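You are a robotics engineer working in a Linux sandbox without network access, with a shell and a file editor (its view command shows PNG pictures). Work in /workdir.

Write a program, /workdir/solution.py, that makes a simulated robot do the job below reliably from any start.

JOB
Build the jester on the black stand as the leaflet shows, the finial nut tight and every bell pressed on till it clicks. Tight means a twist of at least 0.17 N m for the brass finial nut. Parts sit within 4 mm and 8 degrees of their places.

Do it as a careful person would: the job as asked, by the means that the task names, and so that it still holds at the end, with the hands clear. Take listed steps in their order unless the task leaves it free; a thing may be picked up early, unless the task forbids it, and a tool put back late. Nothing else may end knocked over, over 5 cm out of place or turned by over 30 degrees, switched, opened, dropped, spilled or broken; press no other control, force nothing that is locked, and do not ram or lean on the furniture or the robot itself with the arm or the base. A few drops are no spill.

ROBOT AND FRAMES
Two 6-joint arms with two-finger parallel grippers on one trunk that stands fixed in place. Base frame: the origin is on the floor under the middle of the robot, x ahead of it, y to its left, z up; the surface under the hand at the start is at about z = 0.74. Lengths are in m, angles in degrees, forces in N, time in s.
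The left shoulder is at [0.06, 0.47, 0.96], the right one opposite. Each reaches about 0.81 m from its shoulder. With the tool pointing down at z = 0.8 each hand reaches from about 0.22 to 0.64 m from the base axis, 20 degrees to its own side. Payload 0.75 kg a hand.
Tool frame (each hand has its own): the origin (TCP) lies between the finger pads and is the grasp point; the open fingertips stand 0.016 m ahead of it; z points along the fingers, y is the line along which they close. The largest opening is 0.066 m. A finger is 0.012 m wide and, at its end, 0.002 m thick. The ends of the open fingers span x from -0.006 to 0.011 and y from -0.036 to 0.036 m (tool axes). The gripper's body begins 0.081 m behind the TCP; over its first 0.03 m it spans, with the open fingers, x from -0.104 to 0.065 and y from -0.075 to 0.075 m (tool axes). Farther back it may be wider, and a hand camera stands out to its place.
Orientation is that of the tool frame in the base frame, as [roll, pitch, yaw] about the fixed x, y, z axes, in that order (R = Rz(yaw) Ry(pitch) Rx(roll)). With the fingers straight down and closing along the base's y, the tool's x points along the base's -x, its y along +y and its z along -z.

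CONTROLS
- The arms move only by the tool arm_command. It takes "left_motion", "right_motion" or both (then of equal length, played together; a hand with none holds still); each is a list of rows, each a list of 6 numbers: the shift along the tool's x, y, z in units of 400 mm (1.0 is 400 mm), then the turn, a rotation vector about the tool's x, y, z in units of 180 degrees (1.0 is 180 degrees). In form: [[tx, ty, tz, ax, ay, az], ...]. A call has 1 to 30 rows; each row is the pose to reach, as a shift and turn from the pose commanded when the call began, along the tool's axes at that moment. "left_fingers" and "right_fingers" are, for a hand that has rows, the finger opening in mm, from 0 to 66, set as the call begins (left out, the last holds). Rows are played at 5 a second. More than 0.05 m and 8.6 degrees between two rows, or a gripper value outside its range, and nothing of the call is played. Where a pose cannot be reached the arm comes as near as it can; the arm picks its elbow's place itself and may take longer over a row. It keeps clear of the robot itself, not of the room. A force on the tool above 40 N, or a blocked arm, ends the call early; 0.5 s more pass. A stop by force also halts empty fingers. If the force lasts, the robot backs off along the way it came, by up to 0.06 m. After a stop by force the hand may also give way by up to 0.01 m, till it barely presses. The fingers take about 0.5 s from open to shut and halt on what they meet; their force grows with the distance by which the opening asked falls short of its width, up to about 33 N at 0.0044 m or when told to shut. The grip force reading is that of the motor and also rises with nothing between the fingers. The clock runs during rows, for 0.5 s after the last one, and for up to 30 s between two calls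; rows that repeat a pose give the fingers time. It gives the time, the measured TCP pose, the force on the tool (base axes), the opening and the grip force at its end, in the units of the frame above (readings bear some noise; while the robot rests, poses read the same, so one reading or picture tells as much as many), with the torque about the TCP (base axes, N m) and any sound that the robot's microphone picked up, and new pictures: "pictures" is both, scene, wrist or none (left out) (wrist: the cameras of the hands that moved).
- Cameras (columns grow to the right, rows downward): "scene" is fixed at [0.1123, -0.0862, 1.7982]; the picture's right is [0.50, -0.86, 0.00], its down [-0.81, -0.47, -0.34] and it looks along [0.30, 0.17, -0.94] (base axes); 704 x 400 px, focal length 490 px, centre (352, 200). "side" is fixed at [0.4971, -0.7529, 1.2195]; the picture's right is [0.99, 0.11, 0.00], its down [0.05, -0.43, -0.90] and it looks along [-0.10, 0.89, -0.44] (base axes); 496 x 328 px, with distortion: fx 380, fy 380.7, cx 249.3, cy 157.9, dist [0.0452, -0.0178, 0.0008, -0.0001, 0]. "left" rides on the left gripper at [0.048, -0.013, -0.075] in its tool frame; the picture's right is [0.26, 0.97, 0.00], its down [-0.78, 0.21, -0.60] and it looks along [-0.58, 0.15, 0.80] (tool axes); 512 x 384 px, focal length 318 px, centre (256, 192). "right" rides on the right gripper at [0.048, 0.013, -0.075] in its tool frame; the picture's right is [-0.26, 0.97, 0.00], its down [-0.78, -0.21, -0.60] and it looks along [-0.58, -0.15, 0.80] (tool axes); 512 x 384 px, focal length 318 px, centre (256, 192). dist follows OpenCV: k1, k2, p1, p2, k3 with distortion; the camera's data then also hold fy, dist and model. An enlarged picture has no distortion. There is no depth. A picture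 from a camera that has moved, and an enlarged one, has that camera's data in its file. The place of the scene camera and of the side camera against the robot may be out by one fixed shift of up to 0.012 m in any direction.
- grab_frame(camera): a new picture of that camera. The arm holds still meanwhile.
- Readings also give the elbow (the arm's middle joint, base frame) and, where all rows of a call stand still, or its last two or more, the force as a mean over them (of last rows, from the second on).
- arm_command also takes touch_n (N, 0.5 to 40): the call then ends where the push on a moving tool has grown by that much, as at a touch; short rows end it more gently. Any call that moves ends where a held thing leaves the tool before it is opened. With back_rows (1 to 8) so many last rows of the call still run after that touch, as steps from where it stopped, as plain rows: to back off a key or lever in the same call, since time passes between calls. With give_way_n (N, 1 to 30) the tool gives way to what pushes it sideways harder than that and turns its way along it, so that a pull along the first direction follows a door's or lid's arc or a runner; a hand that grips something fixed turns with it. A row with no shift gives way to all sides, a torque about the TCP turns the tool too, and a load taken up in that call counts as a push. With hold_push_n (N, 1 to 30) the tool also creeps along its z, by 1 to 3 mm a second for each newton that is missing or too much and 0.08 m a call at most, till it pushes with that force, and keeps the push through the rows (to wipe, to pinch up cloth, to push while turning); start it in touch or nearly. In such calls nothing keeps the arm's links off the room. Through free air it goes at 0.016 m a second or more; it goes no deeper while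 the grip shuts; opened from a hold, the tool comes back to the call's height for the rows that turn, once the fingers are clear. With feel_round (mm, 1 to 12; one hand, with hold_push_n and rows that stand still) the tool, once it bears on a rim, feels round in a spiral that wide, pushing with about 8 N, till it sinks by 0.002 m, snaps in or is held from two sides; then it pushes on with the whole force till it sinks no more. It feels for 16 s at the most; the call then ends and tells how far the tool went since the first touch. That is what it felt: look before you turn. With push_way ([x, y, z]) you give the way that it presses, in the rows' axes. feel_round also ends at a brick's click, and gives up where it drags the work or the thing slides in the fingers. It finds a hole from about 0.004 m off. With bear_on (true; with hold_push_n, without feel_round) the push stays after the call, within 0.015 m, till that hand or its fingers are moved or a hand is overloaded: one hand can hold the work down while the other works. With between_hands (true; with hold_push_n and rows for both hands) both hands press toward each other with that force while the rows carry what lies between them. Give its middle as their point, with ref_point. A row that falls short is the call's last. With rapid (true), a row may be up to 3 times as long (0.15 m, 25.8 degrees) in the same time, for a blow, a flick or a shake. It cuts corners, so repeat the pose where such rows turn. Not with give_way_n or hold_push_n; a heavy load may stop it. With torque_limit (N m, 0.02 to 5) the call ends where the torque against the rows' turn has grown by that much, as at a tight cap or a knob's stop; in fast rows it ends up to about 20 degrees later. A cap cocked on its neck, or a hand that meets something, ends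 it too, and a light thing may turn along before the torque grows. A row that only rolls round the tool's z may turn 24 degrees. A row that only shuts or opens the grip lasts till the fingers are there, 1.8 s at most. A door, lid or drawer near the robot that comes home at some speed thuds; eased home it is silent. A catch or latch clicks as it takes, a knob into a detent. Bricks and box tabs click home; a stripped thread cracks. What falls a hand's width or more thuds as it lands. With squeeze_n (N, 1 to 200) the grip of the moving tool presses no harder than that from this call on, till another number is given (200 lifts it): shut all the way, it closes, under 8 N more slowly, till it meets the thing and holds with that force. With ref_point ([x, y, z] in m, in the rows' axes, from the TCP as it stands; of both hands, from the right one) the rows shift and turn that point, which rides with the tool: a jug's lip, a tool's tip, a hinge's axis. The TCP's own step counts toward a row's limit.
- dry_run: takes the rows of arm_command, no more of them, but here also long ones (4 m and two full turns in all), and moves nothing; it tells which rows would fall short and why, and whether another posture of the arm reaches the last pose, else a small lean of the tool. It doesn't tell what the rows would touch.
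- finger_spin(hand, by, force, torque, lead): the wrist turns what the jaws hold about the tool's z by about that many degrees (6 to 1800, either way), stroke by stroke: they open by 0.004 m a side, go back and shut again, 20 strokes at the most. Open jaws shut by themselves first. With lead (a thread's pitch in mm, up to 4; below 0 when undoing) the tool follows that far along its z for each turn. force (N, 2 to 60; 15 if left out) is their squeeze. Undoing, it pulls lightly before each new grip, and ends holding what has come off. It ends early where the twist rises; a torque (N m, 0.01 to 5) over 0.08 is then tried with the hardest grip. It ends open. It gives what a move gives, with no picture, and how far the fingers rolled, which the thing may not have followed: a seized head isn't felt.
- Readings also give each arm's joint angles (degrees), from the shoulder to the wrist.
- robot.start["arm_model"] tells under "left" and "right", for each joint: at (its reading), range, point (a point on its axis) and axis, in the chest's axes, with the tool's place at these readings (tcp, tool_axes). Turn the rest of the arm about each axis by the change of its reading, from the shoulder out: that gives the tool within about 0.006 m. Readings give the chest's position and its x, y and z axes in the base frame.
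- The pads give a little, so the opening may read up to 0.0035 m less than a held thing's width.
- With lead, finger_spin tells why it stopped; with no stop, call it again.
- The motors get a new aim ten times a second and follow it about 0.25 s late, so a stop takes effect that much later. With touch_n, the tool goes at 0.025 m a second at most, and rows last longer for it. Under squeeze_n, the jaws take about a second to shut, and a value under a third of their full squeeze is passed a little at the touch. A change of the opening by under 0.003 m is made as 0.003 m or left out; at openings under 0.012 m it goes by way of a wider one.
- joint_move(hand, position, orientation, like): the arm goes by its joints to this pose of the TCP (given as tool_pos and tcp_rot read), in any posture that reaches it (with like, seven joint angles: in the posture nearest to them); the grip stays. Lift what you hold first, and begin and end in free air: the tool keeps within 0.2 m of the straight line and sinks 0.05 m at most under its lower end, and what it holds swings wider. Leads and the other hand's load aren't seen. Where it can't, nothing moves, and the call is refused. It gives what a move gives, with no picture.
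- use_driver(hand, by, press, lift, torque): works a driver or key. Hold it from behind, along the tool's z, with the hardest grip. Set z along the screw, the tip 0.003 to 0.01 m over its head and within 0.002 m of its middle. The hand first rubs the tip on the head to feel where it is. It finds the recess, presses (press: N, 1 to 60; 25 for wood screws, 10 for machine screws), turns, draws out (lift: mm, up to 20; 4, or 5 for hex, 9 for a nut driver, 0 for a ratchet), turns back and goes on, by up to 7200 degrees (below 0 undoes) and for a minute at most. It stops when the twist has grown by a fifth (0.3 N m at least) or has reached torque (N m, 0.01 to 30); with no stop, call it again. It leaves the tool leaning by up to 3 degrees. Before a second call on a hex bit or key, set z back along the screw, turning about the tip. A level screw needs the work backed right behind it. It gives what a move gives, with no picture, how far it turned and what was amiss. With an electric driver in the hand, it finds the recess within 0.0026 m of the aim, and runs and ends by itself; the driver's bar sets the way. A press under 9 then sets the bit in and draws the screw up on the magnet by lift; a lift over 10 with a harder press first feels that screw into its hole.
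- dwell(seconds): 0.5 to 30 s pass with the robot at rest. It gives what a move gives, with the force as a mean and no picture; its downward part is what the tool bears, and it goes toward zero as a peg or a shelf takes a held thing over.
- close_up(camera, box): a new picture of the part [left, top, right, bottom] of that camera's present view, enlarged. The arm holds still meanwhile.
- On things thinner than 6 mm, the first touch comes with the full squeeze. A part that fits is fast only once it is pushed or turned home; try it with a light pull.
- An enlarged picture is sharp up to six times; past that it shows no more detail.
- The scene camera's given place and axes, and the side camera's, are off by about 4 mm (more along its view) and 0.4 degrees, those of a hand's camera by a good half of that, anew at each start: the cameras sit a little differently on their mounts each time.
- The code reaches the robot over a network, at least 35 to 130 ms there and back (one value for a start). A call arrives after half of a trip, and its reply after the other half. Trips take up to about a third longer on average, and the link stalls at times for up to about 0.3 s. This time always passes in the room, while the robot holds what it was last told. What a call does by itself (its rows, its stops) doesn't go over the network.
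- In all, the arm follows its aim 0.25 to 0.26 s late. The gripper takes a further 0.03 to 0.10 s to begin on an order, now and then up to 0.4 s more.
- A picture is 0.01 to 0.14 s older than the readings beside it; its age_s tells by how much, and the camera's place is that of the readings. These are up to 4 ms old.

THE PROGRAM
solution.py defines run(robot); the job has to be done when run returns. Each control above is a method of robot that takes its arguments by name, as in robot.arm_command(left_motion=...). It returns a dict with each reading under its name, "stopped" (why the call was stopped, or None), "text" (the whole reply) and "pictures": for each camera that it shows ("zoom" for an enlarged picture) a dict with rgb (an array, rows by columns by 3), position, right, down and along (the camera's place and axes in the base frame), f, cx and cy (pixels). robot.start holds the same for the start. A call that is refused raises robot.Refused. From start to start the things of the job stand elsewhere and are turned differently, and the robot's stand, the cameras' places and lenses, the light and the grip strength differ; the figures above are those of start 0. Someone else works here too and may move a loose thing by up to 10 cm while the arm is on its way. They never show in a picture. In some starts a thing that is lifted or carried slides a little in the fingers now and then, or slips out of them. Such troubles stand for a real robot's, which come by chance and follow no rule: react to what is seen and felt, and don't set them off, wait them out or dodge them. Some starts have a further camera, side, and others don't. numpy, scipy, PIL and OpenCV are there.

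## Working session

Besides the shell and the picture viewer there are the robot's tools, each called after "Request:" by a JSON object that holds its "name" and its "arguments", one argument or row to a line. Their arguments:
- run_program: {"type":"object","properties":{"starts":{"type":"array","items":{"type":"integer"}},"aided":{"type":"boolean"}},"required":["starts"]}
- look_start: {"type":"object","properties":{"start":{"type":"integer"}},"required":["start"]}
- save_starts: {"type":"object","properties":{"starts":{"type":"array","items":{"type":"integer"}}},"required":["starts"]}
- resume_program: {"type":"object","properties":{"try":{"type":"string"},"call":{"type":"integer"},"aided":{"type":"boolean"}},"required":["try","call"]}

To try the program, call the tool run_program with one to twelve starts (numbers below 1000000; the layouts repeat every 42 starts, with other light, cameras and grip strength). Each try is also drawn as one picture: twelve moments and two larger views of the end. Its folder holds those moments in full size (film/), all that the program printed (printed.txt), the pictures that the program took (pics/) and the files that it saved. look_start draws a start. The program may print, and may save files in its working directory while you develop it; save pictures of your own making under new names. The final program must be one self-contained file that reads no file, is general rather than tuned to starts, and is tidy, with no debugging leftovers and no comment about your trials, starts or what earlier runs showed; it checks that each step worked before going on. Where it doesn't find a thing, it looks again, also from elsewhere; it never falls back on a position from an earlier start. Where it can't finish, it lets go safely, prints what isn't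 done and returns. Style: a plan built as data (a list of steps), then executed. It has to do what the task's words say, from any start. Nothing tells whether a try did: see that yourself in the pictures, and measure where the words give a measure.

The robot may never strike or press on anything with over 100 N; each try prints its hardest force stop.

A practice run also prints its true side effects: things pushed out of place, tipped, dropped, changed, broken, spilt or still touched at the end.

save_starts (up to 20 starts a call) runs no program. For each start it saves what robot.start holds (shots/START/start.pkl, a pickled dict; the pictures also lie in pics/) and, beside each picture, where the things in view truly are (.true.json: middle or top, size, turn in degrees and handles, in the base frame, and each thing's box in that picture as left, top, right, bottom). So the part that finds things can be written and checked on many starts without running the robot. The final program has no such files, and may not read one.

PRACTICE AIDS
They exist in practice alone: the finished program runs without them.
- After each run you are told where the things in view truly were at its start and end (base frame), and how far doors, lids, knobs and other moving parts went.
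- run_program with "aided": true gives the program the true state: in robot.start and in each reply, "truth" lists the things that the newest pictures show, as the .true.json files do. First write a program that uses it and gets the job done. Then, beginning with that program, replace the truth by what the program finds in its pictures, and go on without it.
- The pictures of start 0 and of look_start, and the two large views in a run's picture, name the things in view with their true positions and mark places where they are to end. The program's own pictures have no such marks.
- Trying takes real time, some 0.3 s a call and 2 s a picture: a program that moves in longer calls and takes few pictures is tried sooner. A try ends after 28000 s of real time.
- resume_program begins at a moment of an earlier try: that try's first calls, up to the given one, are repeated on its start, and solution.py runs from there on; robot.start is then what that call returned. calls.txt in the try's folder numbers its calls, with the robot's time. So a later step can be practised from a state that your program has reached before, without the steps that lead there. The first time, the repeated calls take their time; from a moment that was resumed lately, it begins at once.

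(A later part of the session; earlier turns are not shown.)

```bash
cd /workdir && cat src/l_fitting.py src/n_plan.py
```

```text
# ---------------------------------------------------------------- measuring what is built

def follow_host(bench, host, pictures):
    """Notes where whole pictures show a built thing; tells whether they do."""
    tilt = 0 if host.kind is STAND else 2
    freedom = free([2.5 * MM, 2.5 * MM, tilt * MM], [tilt, tilt, 2 * tilt], about=host.middle - origin(host.pose))
    seen = bench.refit(host, freedom, pictures)
    if seen.share > 0.45 * host.kind.clarity:
        bench.follow(host, seen.pose)
    return seen.share > 0.45 * host.kind.clarity


def likeliest_pose(search, stand, built):
    """The pose of the stand, near the supposed one, at which the paints of what is built get most votes."""
    points, paints = [], []
    for thing in built:
        shape = thing.kind.shape
        shown = (shape.paints == thing.kind.paint) & (shape.normals[:, 2] > -0.3)
        points.extend(carry(inverse(stand.pose) @ thing.pose, thinned(shape.skin[shown[shape.skin_faces]], 9 * MM)))
        paints += [thing.kind.paint] * (len(points) - len(paints))
    weights = np.where(np.equal(paints, DARK), 0.3, 1)

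    def best_of(poses):
        marks = sum(np.maximum(votes, 0) @ weights for _, votes in search.poll(paints, carry(poses, points)))
        return -marks.max(), poses[marks.argmax()]

    pose = stand.pose
    for steps in (np.arange(-130, 131, 10) * MM, np.arange(-14, 15, 2) * MM):
        poses = shift(lattice(steps, steps, [0])) @ pose
        pose = cheapest(best_of(poses @ spin) for spin in turn(Z, np.arange(-45, 45, 5) * DEG))[1]
    return pose


def find_stand(bench, arm):
    """Looks from afar for the stand with all that is on it."""
    stand = bench.those(STAND)[0]
    before, built = stand.pose, [thing for thing in bench.things if thing.host or thing is stand]
    base = next((thing for thing in built if thing.kind is RUFF), stand)
    others = [thing for thing in bench.things if thing not in built]
    search = Search(bench, bench.views(arm, base, 30, radius=0.22)[0], others)
    bench.move(stand, likeliest_pose(search, stand, built))
    pictures = bench.views(arm, base, 42)[1]
    for _ in range(2):
        seen = bench.refit(base, free([3 * MM, 3 * MM, 0], [0, 0, 4 * (base is not stand)]), pictures)
        bench.move(stand, seen.pose @ inverse(base.pose) @ stand.pose)
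    if seen.share < 0.45 * base.kind.clarity:
        bench.move(stand, before)
    follow_face(bench, arm)


def follow_face(bench, arm):
    """Settles by the head's white half, if that is on, which of its four ways the stand is turned."""
    for head in [head for head in bench.those(HEAD) if head.host]:
        lights, whites = [], []
        for picture in bench.views(arm, head, 45, radius=0.07)[0]:
            uv = picture.pixels(4)
            faces = np.array([nearest_faces(picture, [(HEAD.shape, pose)], uv) for pose in head.pose @ spins(4)])
            seen = faces[0, 0] < nearest_faces(picture, bench.bodies(head) + picture.hands, uv)[0]
            lights.extend(sample(picture.rgb, uv).min(1)[seen])
            whites.extend(faces[:, 1, seen].T == WHITE)
        bench.move(head.host, head.host.pose @ spins(4)[np.argmax((lights - np.mean(lights)) @ whites)])


def sight_host(bench, arm, host, mouth):
    """Measures where a built thing is, above all round its point that is to take the next one."""
    kind = host.kind
    for _ in range(2):
        point = carry(host.pose, mouth)
        whole, close = bench.views(arm, host, 42, point, 0.03 if kind is STAND else 0.022)
        if not follow_host(bench, host, whole):
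            find_stand(bench, arm)
        if norm(carry(host.pose, mouth) - point) < 8 * MM:
            break
    seen = bench.refit(host, free([1.2 * MM, 1.2 * MM, 0.7 * MM], [0, 0, 2]), close)
    if kind in (STAND, CROWN):
        starts = host.pose @ turn(Z, np.arange(-40, 41, 10) * DEG)
        seen = seen.or_else(bench.refit(host, free([1.5 * MM, 1.5 * MM, 0.7 * MM], [0, 0, 5]), close, starts), 1.05)
    if seen.share < 0.4 * kind.clarity:
        raise Setback('the %s is not where it was' % kind.name)
    bench.follow(host, seen.pose)


def is_seated(bench, arm, thing, host, seat):
    """Looks whether a thing is on its seat; notes its pose if it is near."""
    thing.pose = host.pose @ seat
    whole, close = bench.views(arm, thing, 45)
    follow_host(bench, host, whole)
    thing.pose = seat = host.pose @ seat
    seen = bench.refit(thing, free([1.5 * MM, 1.5 * MM, 3 * MM], 3, about=thing.middle - origin(seat)), close)
    off = gap(seat, seen.pose) * np.r_[[1] * 5, thing.kind.symmetry != ROUND]
    thing.pose = seen.pose
    return seen.share > 0.45 * thing.kind.clarity and norm(off[:3]) < 3.5 * MM and norm(off[3:]) < 10 * DEG


# ---------------------------------------------------------------- fitting things on

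HOVER = 0.012
STEADY_SLANT = 0.2
WRIGGLES = np.array([4 * Z, -4 * Z, 3 * X, 3 * Y, -3 * X, -3 * Y, 8 * Z, -8 * Z]) * DEG


def align(bench, picture, thing, least):
    """Shifts a picture's camera so that it shows a thing where that is known to be; tells whether it shows it."""
    picture.slack, picture.doubt = EXACT, 3 * MM
    seen = bench.refit(thing, free([2 * MM, 2 * MM, 0], 0, picture.pose), [picture], shape=SLIT_BELLS.get(thing.kind))
    picture.pose = shift(origin(thing.pose - seen.pose)) @ picture.pose
    return seen.share > least * thing.kind.clarity and seen.length > 0.015


class Guide:
    """Moves a held thing along the vertical through its seat; heights count from there."""

    def __init__(self, bench, arm, place, host):
        self.bench, self.arm, self.thing, self.place, self.host = bench, arm, arm.held, place, host
        self.offset, self.twist = np.zeros(3), np.zeros(3)
        self.turn, self.vantages = None, []
        self.first_grip = self.lined_grip = arm.grip
        self.host_at_rest = host.pose
        bench.sounds.clear()

    @property
    def seat(self):
        return self.host.pose @ self.turn

    @property
    def point(self):
        return carry(self.arm.grip, self.place.tip)

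    @property
    def miss(self):
        return carry(self.arm.pose, self.point) - carry(self.seat, self.place.tip)

    @property
    def height(self):
        return self.miss[2]

    @property
    def is_astray(self):
        """Whether the thing has slid off beside a small seat."""
        return self.host.kind is not STAND and norm(self.miss[:2]) > 10 * MM

    @property
    def is_deep(self):
        """Whether the thing is so far on that it may be let go."""
        return self.bench.clicked or self.height < min(self.place.entry - 8 * MM, 0.03) and not self.is_astray

    @property
    def slip(self):
        """How far the thing has tipped in the fingers since it was lined up."""
        return norm(self.arm.grip[:3, 2] - self.lined_grip[:3, 2])

    @property
    def creep(self):
        """How far the thing has slid in the fingers since it was taken."""
        return carry(self.arm.grip - self.first_grip, self.thing.kind.shape.middle)

    @property
    def is_awry(self):
        """Whether a push might drive the thing out of the fingers."""
        return abs(self.creep[0]) > 2.5 * MM or abs(self.creep[2]) > 7 * MM

    def tool(self, height):
        tip = nudged(self.seat @ shift(self.place.tip), np.r_[self.offset + height * Z, self.twist])
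        spin = rotvec_of(inverse(self.arm.grip) @ self.lined_grip)[2] * (self.thing.kind.symmetry == ROUND)
        return tip @ shift(-self.place.tip) @ inverse(self.arm.grip @ turn(Z, spin))

    def line_up(self):
        """Brings the thing over its seat, and for a small seat the other hand's camera beside it."""
        bench, arm, place, host = self.bench, self.arm, self.place, self.host
        cost, seat = place.holds(bench, arm, self.thing, present_grasp(arm), host).best(0)
        if cost == np.inf or self.thing.kind in BELLS and arm.grip[2, 2] > -0.5:
            raise Setback('the %s cannot be seated as it is held' % self.thing.kind.name)
        if self.thing.kind is HEAD:
            host.pose = seat @ inverse(place.seat)
        self.turn, self.lined_grip = inverse(host.pose) @ seat, arm.grip
        bench.make_way_for(arm)
        bench.travel(arm, arm.chain.joints(self.tool(place.rise)))
        arm.settle(self.tool(place.entry + HOVER), -Z, self.point, 0.8 * MM)
        self.choose_vantages()
        self.take_bearings()

    def choose_vantages(self):
        """Finds postures from which the other hand's camera sees a small seat from new sides."""
        other, mouth = self.bench.other(self.arm), carry(self.host.pose, self.place.mouth)
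        self.vantages, camera = [], self.arm.pose @ self.arm.chain.lens
        with contextlib.suppress(Setback):
            for aside in (90, 65)[:(self.host.kind is not STAND) + (self.thing.kind in HORNS)]:
                ways = swing(tool_axes(azimuth(mouth - origin(camera)) + np.array([-aside, aside]) * DEG, 59 * DEG), Z)
                self.vantages.append(self.bench.vantage(other, [self.host, self.thing], ways, mouth + 8 * MM * Z, 0.018))
                camera = other.chain.predict(self.vantages[-1])[0]

    def side_views(self):
        """The other hand's pictures of the seat that show the thing too."""
        other, pictures = self.bench.other(self.arm), []
        for posture in sorted(self.vantages, key=lambda q: norm(q - other.goal)):
            with contextlib.suppress(NoWay):
                if norm(posture - other.goal) > DEG:
                    self.bench.view(other, posture)
                pictures.append(self.bench.shoot(other, carry(self.host.pose, self.place.mouth) + HOVER * Z, 0.03))
        return [picture for picture in pictures if align(self.bench, picture, self.thing, 0.3)]

    def take_bearings(self):
        """Sees how the thing sits in the fingers, and just where its seat is from there."""
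        bench, arm, host = self.bench, self.arm, self.host
        mouth, held = carry(host.pose, self.place.mouth), check_grip(bench, arm)
        pictures = [bench.shoot(arm) if host.kind is STAND else bench.shoot(arm, mouth, 0.022)]
        pictures[0].slack = EXACT
        sides = self.side_views()
        if sides:
            for side in sides:
                side.slack = MM
            fit_grip(bench, arm, [held] + sides)
            pictures += [side for side in sides if align(bench, side, self.thing, 0.4)]
        seen = bench.refit(host, free([1.2 * MM, 1.2 * MM, 0.9 * MM], [0, 0, 1]), pictures)
        if self.thing.kind in BELLS:
            starts = shift([-8 * MM * Z, -4 * MM * Z, 0 * Z, 4 * MM * Z, self.miss]) @ host.pose
            freedom = free([MM, MM, 2 * MM], 2, about=mouth - origin(host.pose))
            seen = seen.or_else(bench.refit(host, freedom, pictures, starts), 1.5)
        if host.kind is CROWN:
            starts = host.pose @ turn(Z, np.arange(-16, 17, 8) * DEG)
            seen = seen.or_else(bench.refit(host, free([3 * MM, 3 * MM, MM], [0, 0, 4]), pictures, starts), 1.1)
        dangles = carry(seen.pose - self.host_at_rest, self.place.mouth)[2] > 6 * MM
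        if seen.share > 0.5 * host.kind.clarity and host.kind is not STAND and not dangles:
            bench.follow(host, seen.pose)
        elif seen.share < 0.25 * host.kind.clarity and seen.length > 0.05 * seen.share:
            raise Setback('the %s has moved' % host.kind.name)

    def press(self, force):
        self.arm.exert(self.arm.q, self.point, np.outer([-force] * 3, Z))

    def wriggle(self):
        """Turns the caught thing this way and that under a push; stays at a turn that lets it sink, if one does."""
        arm, height, twist = self.arm, self.height, self.twist
        self.offset = self.miss * [1, 1, 0]
        for self.twist in np.r_[twist + WRIGGLES, [twist]]:
            arm.play(arm.led(arm.line(self.tool(height)), arm.load(self.point, -8 * Z)))
            if self.height < height - 2 * MM:
                return True
        return False

    def urge(self, goal, forces):
        for force in forces:
            self.press(force)
            if self.height < goal + 1.4 * MM or self.bench.clicked or self.is_astray:
                return True
        return False

    def sink(self, height, stride):
        """Goes down stride by stride, pressing and wriggling where the thing hangs back; False if it is held up."""
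        goal, gentle = self.height, (5, 8) if self.thing.kind in (NUT, *HORNS) else (6, 11)
        while goal > height and not self.is_astray:
            goal = max(height, min(goal, self.height) - stride)
            self.arm.glide(self.tool(goal), max(2 * MM, stride / 5))
            if self.height > goal + 2.5 * MM and not self.urge(goal, gentle):
                caught = self.height < self.place.entry - 4 * MM
                if caught and self.wriggle():
                    goal = self.height
                elif not (self.is_deep and self.urge(goal, (18, 25))):
                    return False
        return not self.is_astray

    def lift(self):
        self.arm.ease()
        self.arm.slide((self.place.entry + HOVER - self.height) * Z, 3 * MM)
        self.arm.take_aim()
        self.twist = np.zeros(3)
        self.take_bearings()

    def enter(self):
        """Gets the thing started: where it lands on the rim, it is lifted and tried at the next likeliest place."""
        entry, places = self.place.entry, lattice(*[np.arange(-4, 4.1, 0.25) * MM] * 2, [0])
        belief = np.exp(-dot(places, places) / (2 * (1.3 * MM) ** 2))
        for _ in range(10):
            if self.slip > 8 * DEG:
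                self.line_up()
                continue
            self.offset = places[belief.argmax()]
            self.arm.settle(self.tool(entry + 4 * MM), -Z, self.point)
            if self.sink(max(0, entry - 22 * MM), 10 * MM if entry < 8 * MM else 7 * MM) or self.is_deep:
                return
            for tried in (self.offset, self.miss):
                belief *= 1 - 0.65 * np.exp(-(norm((places - tried)[:, :2], axis=1) / (1.1 * MM)) ** 4)
            self.lift()
        raise Setback('the %s does not go on' % self.thing.kind.name)


def slide_home(guide):
    guide.enter()
    if not guide.sink(0, 15 * MM) and not guide.is_deep:
        raise Setback('the %s jams' % guide.thing.kind.name)
    for force in (6, 12):
        guide.press(force)


def set_on_thread(guide):
    """Sets the nut on the tip of the thread, till the cameras show it resting there squarely."""
    for _ in range(4):
        guide.enter()
        guide.press(7)
        guide.take_bearings()
        if guide.height < 3 * MM and norm(guide.miss[:2]) < 2 * MM and guide.slip < 8 * DEG:
            return guide.press(10)
        guide.lift()
    raise Setback('the nut does not sit on the thread')


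def press_bell(guide, hardest):
    """Presses ever harder, aslant and tipping along with the host, till the bell clicks or slips."""
    bench, arm, start, creep = guide.bench, guide.arm, guide.arm.pose, guide.creep
    pinch, slant = carry(start, PINCH), swing(guide.host.pose, guide.place.slant)
    lever = pinch - origin(guide.host.pose)
    slant /= max(1, norm(np.cross(slant, start[:3, 1])) / STEADY_SLANT)
    for force in range(7, hardest + 1, 3):
        moved = carry(arm.pose, PINCH) - pinch
        way = ramp(moved @ unit(slant), 3 * MM, 0.5 * MM) * slant - Z
        tool = frame(np.cross(lever, moved) / dot(lever, lever), pinch + moved * Z) @ shift(-pinch) @ start
        arm.exert(arm.chain.joints(tool), PINCH, np.outer([force] * 3, way))
        if not bench.clicked and force > 7:
            check_grip(bench, arm)
        sunk = (pinch - carry(arm.pose, PINCH))[2] > 12 * MM
        if bench.clicked or sunk or guide.slip > 16 * DEG or guide.is_awry or norm(guide.creep - creep) > 3 * MM:
            return


def press_home(guide, attempt):
    """Presses a bell up to three times, as long as the cameras show it square on its pin."""
    for hardest in (19, 22, 25):
        guide.take_bearings()
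        centred = norm(guide.miss[:2]) < (1.3 + 0.4 * attempt) * MM and guide.slip < 10 * DEG
        if not centred or guide.is_awry or guide.height > guide.place.entry + (1 + attempt) * MM:
            return
        caught = guide.height < 3 * MM
        press_bell(guide, hardest)
        if guide.bench.clicked or not caught or guide.slip > 10 * DEG:
            return
        guide.arm.glide(guide.tool(MM), 2 * MM)


def click_on(guide):
    for attempt in range(5):
        guide.enter()
        if not guide.bench.clicked:
            press_home(guide, attempt)
        if guide.bench.clicked:
            return
        guide.lift()
        if guide.is_awry:
            break
    raise Setback('the %s does not click' % guide.thing.kind.name)


# ---------------------------------------------------------------- the plan

@dataclass
class Place:
    """A seat for a kind of thing in its host's frame; entry: the height over it at which the two first meet."""
    kind: Kind
    host: Kind
    seat: np.ndarray
    entry: float
    fasten: object = slide_home

    @property
    def tip(self):
        """The point of the thing that meets its host first."""
        return -TENON * MM * Z * (self.kind in HORNS)

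    @property
    def mouth(self):
        """The point of the host that the tip meets."""
        return carry(self.seat, self.tip + self.entry * Z)

    @property
    def rise(self):
        return self.entry + 0.018

    @property
    def turns(self):
        return self.seat @ spins(max(self.kind.symmetry, STAND.symmetry * (self.host is STAND)))

    @property
    def slant(self):
        """The sideways share of the push on a bell, which keeps its host from tipping."""
        return -unit(self.mouth)[2] * unit(self.mouth) * [1, 1, 0] * (self.kind in BELLS)

    def holds(self, bench, arm, thing, grasps, host):
        return Holds(bench, arm, thing, grasps, host.pose @ self.turns, self.rise, swing(host.pose, self.slant))


@dataclass
class Step:
    words: str
    action: object
    places: list


def on_post(kind, height):
    return [Place(kind, STAND, shift(height * MM * Z), (POST_TOP - height) * MM)]


def loose(bench, kind, place):
    """A loose thing of a kind: the one that is at the place already, or else the handiest."""
    if bench.misses(kind):
        look_for(bench, kind)
    return min((thing for thing in bench.those(kind) if not thing.host), key=lambda thing: (
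        norm(origin(thing.pose) - place) > 0.015,
        thing.tries + norm(thing.middle - bench.nearest_arm(thing.middle).chain.shoulder)))


def measure_stand(bench):
    """Finds out how the square post is turned."""
    stand = loose(bench, STAND, origin(bench.mat))
    try:
        sight_host(bench, bench.nearest_arm(stand.middle), stand, 0.14 * Z)
    except Setback:
        bench.forget(stand)
        raise


def clear_space(bench, place, stand):
    """Moves aside the small things that the ruff would cover, unless that proves too hard."""
    def is_covered(thing):
        skin = carry(inverse(stand.pose) @ thing.pose, thing.kind.shape.skin)
        return thing.kind.lean > 90 and norm(skin[:, :2], axis=1).min() < place.kind.shape.radius + 8 * MM

    for thing in list(filter(is_covered, bench.things)) * (bench.setbacks < 4):
        inspect(bench, thing)
        if is_covered(thing):
            relay(bench, thing)


def is_filled(bench, place, host):
    """Whether a place has its thing, be it one that was lost over it."""
    thing = Thing(place.kind, host.pose @ place.seat, host)
    if any(other.host and norm(other.middle - thing.middle) < 0.015 for other in bench.those(place.kind)):
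        return True
    lost = [phantom for phantom in bench.lost(place.kind) if norm(origin(phantom.pose - thing.pose)[:2]) < 0.04]
    if not lost or not bench.misses(place.kind):
        return False
    arm = bench.nearest_arm(thing.middle)
    bench.things.append(thing)
    try:
        sight_host(bench, arm, host, place.mouth)
        seated = is_seated(bench, arm, thing, host, place.seat)
    finally:
        bench.things.remove(thing)
    if seated:
        bench.phantoms.remove(lost[-1])
        bench.things.append(Thing(place.kind, thing.pose, None if place.kind in BELLS else host))
    return seated and place.kind not in BELLS


def fit_one(bench, place, host):
    """Fetches one thing, fastens it in its place and makes sure that it is there."""
    if is_filled(bench, place, host):
        return
    thing = loose(bench, place.kind, origin(host.pose @ place.seat))
    thing.tries += 1
    arm = fetch(bench, thing, place, host)
    guide = Guide(bench, arm, place, host)
    guide.line_up()
    try:
        place.fasten(guide)
    finally:
        if thing.kind in BELLS and bench.clicked:
            arm.held, thing.host, thing.pose = None, host, guide.seat
    arm.ease()
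    let_go(arm)
    if not thing.host and not is_seated(bench, arm, thing, host, place.seat):
        raise Setback('the %s is not in its place' % thing.kind.name)
    thing.host = host


PLAN = [
    Step('clear the space round the stand', clear_space, on_post(RUFF, 38)),
    Step('put the ruff on the post', fit_one, on_post(RUFF, 38)),
    Step('press the silver bells on the ruff', fit_one,
         [Place(SILVER_BELL, RUFF, shift(at * MM), PIN_LENGTH * MM, click_on) for at in RUFF_PINS]),
    Step('put the frill on the post', fit_one, on_post(FRILL, 54)),
    Step('put the head on the post', fit_one, on_post(HEAD, 67)),
    Step('put the crown on the post', fit_one, on_post(CROWN, 123)),
    Step('set the nut on the thread', fit_one, [Place(NUT, CROWN, shift(28 * MM * Z), 5 * MM, set_on_thread)]),
    Step('screw the nut tight', screw_tight, [Place(NUT, CROWN, shift(22 * MM * Z), 6 * MM)]),
    Step('stand the horns in the crown', fit_one,
         [Place(kind, CROWN, spin @ shift(CROWN_HOLE * MM), TENON * MM) for kind, spin in zip(HORNS * 2, spins(4))]),
    Step('press the gold bells on the horns', fit_one,
         [Place(GOLD_BELL, horn, shift(HORN_PIN * MM), PIN_LENGTH * MM, click_on) for horn in HORNS]),
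]


def free_hands(bench):
    """After a setback: backs off, and sets down what is still held."""
    for arm in sorted(bench.arms, key=lambda arm: bool(arm.held)):
        arm.fingers(0 if arm.held else None)
        if arm.held and arm.is_empty:
            bench.forget(arm.held)
            arm.held = None
        if arm.held:
            lift_off(bench, arm)
            with contextlib.suppress(Setback):
                check_grip(bench, arm)
            set_down(bench, arm)
        elif Room(bench, arm).clearance(arm.q, arm.width) < 0.012:
            let_go(arm)
        arm.take_aim()


def stand_back(bench):
    free_hands(bench)
    for arm in bench.arms:
        bench.park(arm)


def persist(bench, action, *arguments, tries=12):
    """Does something, starting afresh with free hands after each setback; tells whether it got done."""
    for bench.setbacks in range(tries):
        try:
            if bench.setbacks:
                free_hands(bench)
            action(bench, *arguments)
            return True
        except (Setback, bench.robot.Refused) as setback:
            print('Setback:', setback)
    return False


def carry_out(bench, step):
    """Fills a step's places, the farthest first, as the nearer things would be in the way."""
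    shoulder = bench.nearest_arm(bench.those(STAND)[0].middle).chain.shoulder
    jobs = [(place, host) for place in step.places for host in bench.those(place.host)]
    jobs.sort(key=lambda job: -norm(origin(job[1].pose @ job[0].seat) - shoulder))
    return all(persist(bench, step.action, *job) for job in jobs)


def run(robot):
    bench, to_do = Bench(robot), list(PLAN)
    if persist(bench, survey, tries=2) and persist(bench, measure_stand):
        while to_do and carry_out(bench, to_do[0]):
            print('Done:', to_do.pop(0).words)
    persist(bench, stand_back, tries=3)
    for step in to_do:
        print('Not done:', step.words)
```

```bash
cd /workdir && cat src/f_arm.py src/g_bench.py
```

```text
# ---------------------------------------------------------------- driving an arm

STIFFNESS = np.array([160, 250, 230, 75, 75, 10])
LEARNING = np.array([0.45, 0.6, 0.6, 0.4, 0.4, 0.3])
LARGEST_BIAS = np.array([0.2, 1.2, 1, 0.45, 0.45, 0.45]) * DEG


class Arm:
    """Moves one arm along joint paths, making up for the friction in its joints."""

    def __init__(self, robot, side, sounds):
        self.robot, self.side, self.sounds = robot, side, sounds
        start = robot.start
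        mount = inverse(self.read_pose(start)) @ stated_pose(start['pictures'][side])
        self.chain = Chain(start['arm_model'][side], np.round(start['chest position'], 3), mount)
        self.held = self.grip = None
        self.note(start)
        self.aim = self.q
        self.lag = np.zeros(6)
        self.bias = np.zeros((2, 6))
        self.forward = np.ones(6, int)
        self.gain = np.ones(3)
        self.sightings = []

    def read_pose(self, reply):
        angles = Rotation.from_euler('xyz', reply[self.side + '_tcp_rot'], degrees=True)
        return frame(angles.as_rotvec(), reply[self.side + '_tool_pos'])

    def note(self, reply):
        self.reply = reply
        self.q = self.chain.read_joints(self.read_pose(reply))
        self.width = reply[self.side + '_gripper_width']
        self.force = np.array(reply.get(self.side + '_mean force', reply[self.side + '_force']))
        self.wrench = np.r_[self.force, reply[self.side + '_torque']]
        self.sounds.add(str(reply.get('heard')))
        if self.held:
            self.held.pose = self.pose @ self.grip

    @property
    def pose(self):
        return self.chain.tool(self.q)

    @property
    def is_empty(self):
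        return self.width < 3 * MM

    def take_aim(self):
        """Commands the aim outright: rows only add to the commanded pose, which a row that falls short changes."""
        pose = self.chain.tool(self.aim, true=False)
        with contextlib.suppress(self.robot.Refused):
            self.note(self.robot.joint_move(
                hand=self.side, position=origin(pose).tolist(), like=self.reply[self.side + '_joint angles'],
                orientation=Rotation.from_matrix(pose[:3, :3]).as_euler('xyz', degrees=True).tolist()))

    def play(self, aims, opening=None, **options):
        """Sends joint aims as rows."""
        aims = self.paced([self.aim, *np.clip(aims, *self.chain.ranges)], 0.045, 8 * DEG)
        if opening is not None:
            options[self.side + '_fingers'] = float(np.clip(opening / MM, 0, 66))
        for first in range(0, len(aims), 30):
            batch = aims[first:first + 30]
            moves = inverse(self.chain.tool(self.aim, true=False)) @ self.chain.tool(batch, true=False)
            options[self.side + '_motion'] = np.hstack([origin(moves) / 0.4, rotvec_of(moves) / np.pi]).tolist()
            self.note(self.robot.arm_command(**options))
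            self.aim = batch[-1]
            if self.reply['stopped']:
                self.aim, self.lag = self.q, np.zeros(6)
                raise Setback('the %s arm was stopped: %s' % (self.side, self.reply['stopped']))
            if 'out of reach' in self.reply['text']:
                self.aim = self.q + self.lag
                self.take_aim()
                raise Setback('the %s arm fell short' % self.side)

    def paced(self, path, length, angle):
        """The path after its first point, in steps no longer than given."""
        steps = []
        for a, b in zip(path, path[1:]):
            poses = self.chain.tool(np.linspace(a, b, 9))
            pieces = 8 * gap(poses[:-1], poses[1:])
            count = max(norm(pieces[:, :3], axis=1).max() / length, norm(pieces[:, 3:], axis=1).max() / angle,
                        abs(b - a).max() / angle)
            steps.extend(np.linspace(a, b, int(count) + 2)[1:])
        return np.array(steps)

    def dead_band(self, q):
        """How far the aim leads each joint when it turns backward, and when it turns forward."""
        frames = self.chain.frames(q)
        load = norm(((origin(frames[3]) + origin(frames[6])) / 2 - self.chain.shoulder)[:2])
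        return np.array([[-0.16, -0.9 - 3.1 * load, -0.75, -0.2, -0.18, -0.2],
                         [0.16, -0.17, -0.05, 0.2, 0.18, 0.2]]) * DEG + self.bias

    @property
    def goal(self):
        """The joint angles last asked for."""
        return self.aim - self.lag

    def load(self, point, forces):
        """How far the aim has to lead the joints for a point of the tool to exert these forces."""
        return forces @ self.chain.jacobian(self.q, point)[:3] / STIFFNESS

    def led(self, path, load=0.):
        """Aims that make the joints follow the path in spite of their friction, and not creep where they rest."""
        aims, last, rested = [], self.goal, 0
        for q in path:
            rested, band = np.where(abs(q - last) > 1e-5, 0, rested + 1), self.dead_band(q) + load
            self.forward = np.where(rested, self.forward, q > last)
            self.lag = np.select([rested == 0, rested > 3], [band[self.forward, range(6)], band.mean(0)], self.lag)
            aims.append(q + self.lag)
            last = q
        return aims

    def follow(self, path, pace=0.04, **options):
        """Goes through the joint angles of the path, slowing down at each."""
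        steps, last = [], self.goal
        for q in path:
            leg = np.r_[[last], self.paced([last, q], pace, 7 * DEG)]
            steps += list(leg[1:-1]) + [q + share * (leg[-2] - q) for share in (0.4, 0.1, 0)]
            last = q
        return self.play(self.led(steps + [last] * 2), **options)

    def line(self, end, count=4):
        """Joint angles along the straight way from the pose last asked for, as far as the joints allow."""
        start = self.chain.tool(self.goal)
        path = self.chain.joints(nudged(start, np.linspace(0, 1, count + 1)[1:, None] * gap(start, end)))
        return np.clip(path, JOINT_LIMITS[0] - 4 * DEG, JOINT_LIMITS[1] + 4 * DEG)

    def glide(self, end, pace=0.005, **options):
        length = norm(gap(self.chain.tool(self.goal), end) * [1, 1, 1, 0.1, 0.1, 0.1])
        path = self.line(end, int(length / pace) + 2)
        easing = [path[-1] + share * (path[-2] - path[-1]) for share in (0.4, 0.1, 0)]
        return self.play(self.led(list(path[:-1]) + easing), **options)

    def slide(self, by, pace=0.005, **options):
        return self.glide(shift(by) @ self.chain.tool(self.goal), pace, **options)

    def fingers(self, opening, rows=4, **options):
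        """Stays where it is, pushing on nothing, and sets the fingers."""
        self.lag = self.dead_band(self.q).mean(0)
        self.play([self.q + self.lag] * rows, opening, **options)

    def ease(self):
        self.fingers(None, 2)

    def exert(self, q, point, forces):
        """Aims so far beyond a posture that a point of the tool, if held up there, exerts these forces in turn."""
        here, lower = self.chain.joints(shift([0 * Z, -5 * MM * Z]) @ self.chain.tool(q))
        self.forward = (lower > here - 1e-6).astype(int)
        lags = self.dead_band(q)[self.forward, range(6)] + self.load(point, forces)
        self.lag = lags[-1]
        self.play(q + lags)

    def learn(self, q):
        """Corrects the dead band by how far the free arm has stopped from a posture."""
        self.bias[self.forward, range(6)] += np.clip(LEARNING * (q - self.q), -0.3 * DEG, 0.3 * DEG)
        self.bias = np.clip(self.bias, -LARGEST_BIAS, LARGEST_BIAS)

    def settle(self, pose, way, point=FINGERTIP, within=0.4 * MM, tries=5):
        """Closes in on a pose, each joint turning as it will further along the way, till a point is in line."""
        q, onward = self.chain.joints(shift([0 * way, 8 * MM * way]) @ pose)
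        if leeway(q) < -4 * DEG:
            raise Setback('the %s arm does not reach there' % self.side)
        least = np.array([0.3, 0.3, 0.4, 0.7, 0.7, 0.8]) * DEG
        run_up = np.where(onward < q - 1e-6, -1, 1) * np.maximum(abs(onward - q), least)
        for _ in range(tries):
            start = list(self.paced([self.goal, q - 1.3 * run_up], 0.008, 4 * DEG))
            self.play(self.led(start + [q - run_up * share for share in (1.3, 1, 0.6, 0.3, 0.12, 0.03, 0, 0)]))
            self.learn(q)
            miss = carry(self.pose, point) - carry(pose, point)
            if norm(np.cross(miss, way)) < within and abs(miss @ way) < 3 * within:
                break
        return miss

    def bodies(self, q=None, width=None):
        """The shapes of the fingers, the palm and the forearm, each with its pose."""
        frames = self.chain.frames(self.q if q is None else q)
        half = (self.width if width is None else width) / 2
        return ([(FINGERS[side], frames[6] @ shift(side * half * Y)) for side in FINGERS]
                + [(PALM, frames[6]), (FOREARM, frames[3] @ shift(-self.chain.fore * X))])


# ---------------------------------------------------------------- the bench: what is where, and free ways

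LEVELS = (0.83, 0.88, 0.94, 1, 1.06, 1.14)


class Room:
    """What one arm has to keep clear of."""

    def __init__(self, bench, arm, bodies=None, tight=False):
        self.bench, self.arm, self.margins = bench, arm, (0, 0, 0 if tight else 8 * MM, 18 * MM)
        bodies = bodies or bench.bodies(arm.held) + bench.other(arm).bodies()
        skins = np.concatenate([carry(pose, shape.skin) for shape, pose in bodies])
        self.tree = cKDTree(skins, balanced_tree=False, compact_nodes=False)

    def room_for(self, points):
        """The least distance of some points from anything; the floor, being well known, may come nearer."""
        distances = self.tree.query(points, eps=0.15, distance_upper_bound=0.045)[0]
        heights = points[..., 2] - self.bench.floor(points) + MM
        return np.minimum(distances, heights + np.clip(heights, 0, 3 * MM)).min(-1)

    def clearance(self, q, width, laden=False):
        """The least distance between the arm and anything else, for each of a stack of postures."""
        rooms = [self.room_for(carry(pose, shape.skin)) - margin
                 for (shape, pose), margin in zip(self.arm.bodies(q, width), self.margins)]
        if laden and self.arm.held:
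            load = thinned(self.arm.held.kind.shape.skin, 5 * MM)
            rooms.append(self.room_for(carry(self.arm.chain.tool(q) @ self.arm.grip, load)))
        return np.minimum(np.min(rooms, 0), 0.03)

    def route(self, goal):
        """A joint path to the goal that keeps well clear, except near its ends."""
        arm, chain, start, width = self.arm, self.arm.chain, self.arm.goal, self.arm.width
        ends = np.array([start, goal])
        end_rooms = self.clearance(ends, width, True) - 1.5 * MM

        def moved(q, level=0., drawn_in=0., step=0 * Z):
            pose = chain.tool(q, true=False) @ shift(step)
            inward = unit((chain.shoulder - origin(pose)) * [1, 1, 0])
            lifted = shift(max(level - pose[2, 3], 0) * Z + drawn_in * inward) @ pose
            return np.clip(chain.read_joints(lifted), *JOINT_LIMITS)

        @functools.lru_cache(None)
        def is_free(a, b, margin):
            steps = arm.paced(np.array([a, b]), 0.015, 5 * DEG)
            for some in (steps[::-5], steps):
                travelled = abs((some[:, None] - ends) * [0.5, 0.5, 0.35, 0.15, 0.2, 0.03]).max(-1)
                if (self.clearance(some, width, True) < np.minimum(margin, (end_rooms + 0.25 * travelled).min(1))).any():
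                    return False
            return True

        def exits(q):
            steps = [-0.1 * Z, *np.c_[ring_of(0.05, 8), [-0.1] * 8], *np.c_[ring_of(0.07, 8), [-0.02] * 8]]
            ways = [[q, moved(q, step=step)] for step in steps]
            return [way for way in ways if is_free(*map(tuple, way), 0.008)][:4] + [[q]]

        def outer_legs():
            yield [start], [goal]
            yield from itertools.product(exits(start), exits(goal))

        for leaving, arriving in outer_legs():
            for margin, drawn_in, level in itertools.product((0.022, 0.008), (0, 0.08, 0.2), LEVELS):
                up, first, last, down = (moved(leaving[-1], level), moved(leaving[-1], level, drawn_in),
                                         moved(arriving[-1], level, drawn_in), moved(arriving[-1], level))
                for middle in ([], [first], [last], [first, last], [up, first, last, down]):
                    path = leaving + middle + arriving[::-1]
                    if all(is_free(tuple(a), tuple(b), margin) for a, b in zip(path, path[1:])):
                        return path[1:]
        raise NoWay('the %s arm has no free way' % arm.side)


class Bench:
    """The robot, and all that is known of the things before it."""

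    def __init__(self, robot):
        self.robot, self.sounds = robot, set()
        self.arms = [Arm(robot, side, self.sounds) for side in ('left', 'right')]
        self.mat = np.eye(4)
        self.things, self.phantoms = [], []
        self.setbacks, self.dice = 0, np.random.default_rng(0)

    @property
    def clicked(self):
        return any('snap' in sound or 'click' in sound for sound in self.sounds)

    def whims(self, count):
        """Random costs that grow with the setbacks of the present job, so that a new try is made in a new way."""
        return 1.2 * self.setbacks * self.dice.random(count)

    def other(self, arm):
        return self.arms[arm is self.arms[0]]

    def nearest_arm(self, point):
        return min(self.arms, key=lambda arm: norm(point - arm.chain.shoulder))

    def those(self, kind):
        return [thing for thing in self.things if thing.kind is kind]

    def misses(self, kind):
        return len(self.those(kind)) < STOCK.count(kind)

    def lost(self, kind):
        return [thing for thing in self.phantoms if thing.kind is kind]

    def is_taken(self, point, *without):
        return any(norm(thing.middle - point) < 9 * MM for thing in self.things if thing not in without)

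    def forget(self, thing):
        self.things.remove(thing)
        self.phantoms.append(thing)

    def move(self, thing, pose):
        """Notes a thing's new pose; what is fitted on it goes along."""
        for other in self.things:
            if other.host is thing:
                self.move(other, pose @ inverse(thing.pose) @ other.pose)
        thing.pose = pose

    def follow(self, thing, pose):
        """Notes a built thing's new pose; if it is on the post, the stand has gone along."""
        if thing.host and thing.host.kind is STAND:
            self.move(thing.host, shift(origin(pose - thing.pose) * [1, 1, 0]) @ thing.host.pose)
        self.move(thing, pose)

    def bodies(self, *without):
        return [thing.body for thing in self.things if thing not in without]

    def on_mat(self, points, margin=0.):
        return (abs(carry(inverse(self.mat), points)[..., :2]) < MAT_HALF - margin).all(-1)

    def floor(self, points):
        """The height of the arms' feet, of the robot's own bench, of the mat or of the table."""
        x, y = points[..., 0], abs(points[..., 1]) - self.arms[0].chain.shoulder[1]
        return np.select([(x < 0.16) & (abs(y) < 0.095), x < 0.185, self.on_mat(points, -2 * MM)],
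                         [1., 0.835, MAT_Z], TABLE_Z)

    def travel(self, arm, goal, opening=None):
        arm.follow(Room(self, arm).route(goal), 0.03 if arm.held else 0.04)
        if opening and abs(opening - arm.width) > 3 * MM:
            arm.fingers(opening)
        arm.take_aim()

    def make_way_for(self, arm):
        if not self.other(arm).held:
            self.park(self.other(arm))

    def park(self, arm):
        posture = np.array([np.copysign(35, arm.chain.shoulder[1]), -20, 105, 0, 85, 0]) * DEG
        if abs(arm.goal - posture).max() > 5 * DEG:
            self.travel(arm, posture)

    def shoot(self, arm, point=None, radius=None):
        """A picture from the hand's camera, enlarged to so much round a point if one is given."""
        chain = arm.chain
        if point is None:
            reply = self.robot.grab_frame(camera=arm.side)
        else:
            whole = Picture(self.robot.start['pictures'][arm.side], arm.pose @ chain.lens)
            half = np.clip(radius * whole.focal / norm(point - origin(whole.pose)) / whole.size[1], 1 / 12, 0.5)
            half = np.round(half * 128) / 128 * whole.size
            middle = np.clip(np.round(whole.project(point)), half, whole.size - half)
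            box = np.r_[middle - half, middle + half].astype(int).tolist()
            reply = self.robot.close_up(camera=arm.side, box=box)
        data = reply['pictures'][arm.side if point is None else 'zoom']
        self.sounds.add(str(reply.get('heard')))
        arm.q = chain.read_joints(stated_pose(data) @ inverse(chain.mount))
        picture = Picture(data, arm.pose @ chain.lens, arm.gain)
        picture.hands = arm.bodies()[:2] + self.other(arm).bodies()
        return picture

    def sight_grid(self, arm):
        """Takes a whole picture and improves the arm's calibration by the grid in it."""
        chain, picture = arm.chain, self.shoot(arm)
        slope = chain.predict(arm.q)[1]
        expected = slope @ chain.covariance @ slope.T + READING_NOISE
        seen = locate_on_grid(picture, self.mat, expected)
        if seen:
            off = gap(picture.pose, seen[0])
            if off @ np.linalg.solve(expected + seen[1], off) < 150:
                arm.sightings.append((arm.q, *seen))
                chain.calibrate(arm.sightings)
                picture.pose = arm.pose @ chain.lens
        return picture

    def overlook(self, arm, point, roll, height=0.33):
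        """Brings the camera high over a point, as nearly as it can, the wrist rolled so far."""
        heading, tilt = lattice(range(-180, 180, 15), range(0, 41, 5)).T * DEG
        poses = tool_axes(heading + azimuth(point - arm.chain.shoulder), tilt, heading + roll)
        cameras = poses @ arm.chain.lens
        sights = swing(cameras, unit([0, -0.1, 1]))
        q = arm.chain.joints(shift(point + sights * height / sights[:, 2:] - origin(cameras)) @ poses)
        self.travel(arm, q[np.argmin(strain(q) + (np.arccos(-sights[:, 2]) / (20 * DEG)) ** 2)], FULLY_OPEN)

    def postures(self, arm, point, distance, ways):
        """Postures from which the camera looks at a point, the best for looking along one of the ways first."""
        heading, tilt, roll = lattice(range(-180, 180, 20), range(0, 61, 10), range(-135, 181, 45)).T * DEG
        poses = tool_axes(heading + azimuth(point - arm.chain.shoulder), tilt, roll)
        sight = distance * unit([0, -0.33, 1])
        poses = shift(point - carry(poses @ arm.chain.lens, sight)) @ poses
        q = arm.chain.joints(poses)
        agreement = swing(poses @ arm.chain.lens, unit(sight)) @ np.reshape(ways, (-1, 3)).T
        astray = np.arccos(np.clip(agreement.max(1), -1, 1))
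        costs = strain(q) + (astray / (18 * DEG)) ** 2 + 0.1 * norm(q - arm.goal, axis=1) + self.whims(len(q))
        order = np.argsort(costs)[:min(150, np.isfinite(costs).sum())]
        return q[order], costs[order]

    def vantage(self, arm, things, ways, point, radius):
        """A free posture from which the camera sees so much of some things round a point."""
        probes = np.concatenate([carry(thing.pose, thing.kind.shape.skin) for thing in things])
        probes = probes[norm(probes - point, axis=1) < radius]
        probes = probes[::len(probes) // 40 + 1]
        room, margin, options = Room(self, arm), 0.028 if self.other(arm).held else 0.012, []
        screens = self.bodies(*things) + self.other(arm).bodies()
        for farther in (0, 0.05, 0.11):
            for q, cost in zip(*self.postures(arm, point, 0.14 + radius + farther, ways)):
                cost += 12 * farther
                if options and cost > min(option[0] for option in options):
                    break
                if all(room.clearance(q, width) > margin for width in (FULLY_OPEN, FULLY_OPEN / 3)):
                    camera = Picture(self.robot.start['pictures'][arm.side], arm.chain.predict(q)[0])
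                    depths = nearest_faces(camera, screens, camera.project(probes))[0]
                    options.append((cost + 15 * np.mean(depths < carry(inverse(camera.pose), probes)[:, 2] - 0.01), q))
        if not options:
            raise Setback('the %s camera cannot get a view of the %s' % (arm.side, things[0].kind.name))
        return cheapest(options)[1]

    def view(self, arm, posture):
        """Goes to a posture and takes a whole picture."""
        self.travel(arm, posture, FULLY_OPEN)
        return self.sight_grid(arm)

    def views(self, arm, thing, tilt=35, point=None, radius=None):
        """The whole and the close pictures of a thing from two sides."""
        point = thing.middle if point is None else point
        radius = radius or thing.kind.shape.radius + 10 * MM
        self.make_way_for(arm)
        ways = swing(tool_axes(azimuth(point - arm.chain.shoulder) + np.array([-48, 48]) * DEG, tilt * DEG), Z)
        return tuple(zip(*[(self.view(arm, self.vantage(arm, [thing], way, point, radius)), self.shoot(arm, point, radius))
                           for way in ways]))

    def refit(self, thing, freedom, pictures, poses=None, shape=None):
        """The best fit of a thing, going out from its own pose or from each of some others."""
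        return max((fit(shape or thing.kind.shape, pose, freedom, pictures, self.bodies(thing))
                    for pose in ([thing.pose] if poses is None else poses)), key=lambda f: f.merit)
```

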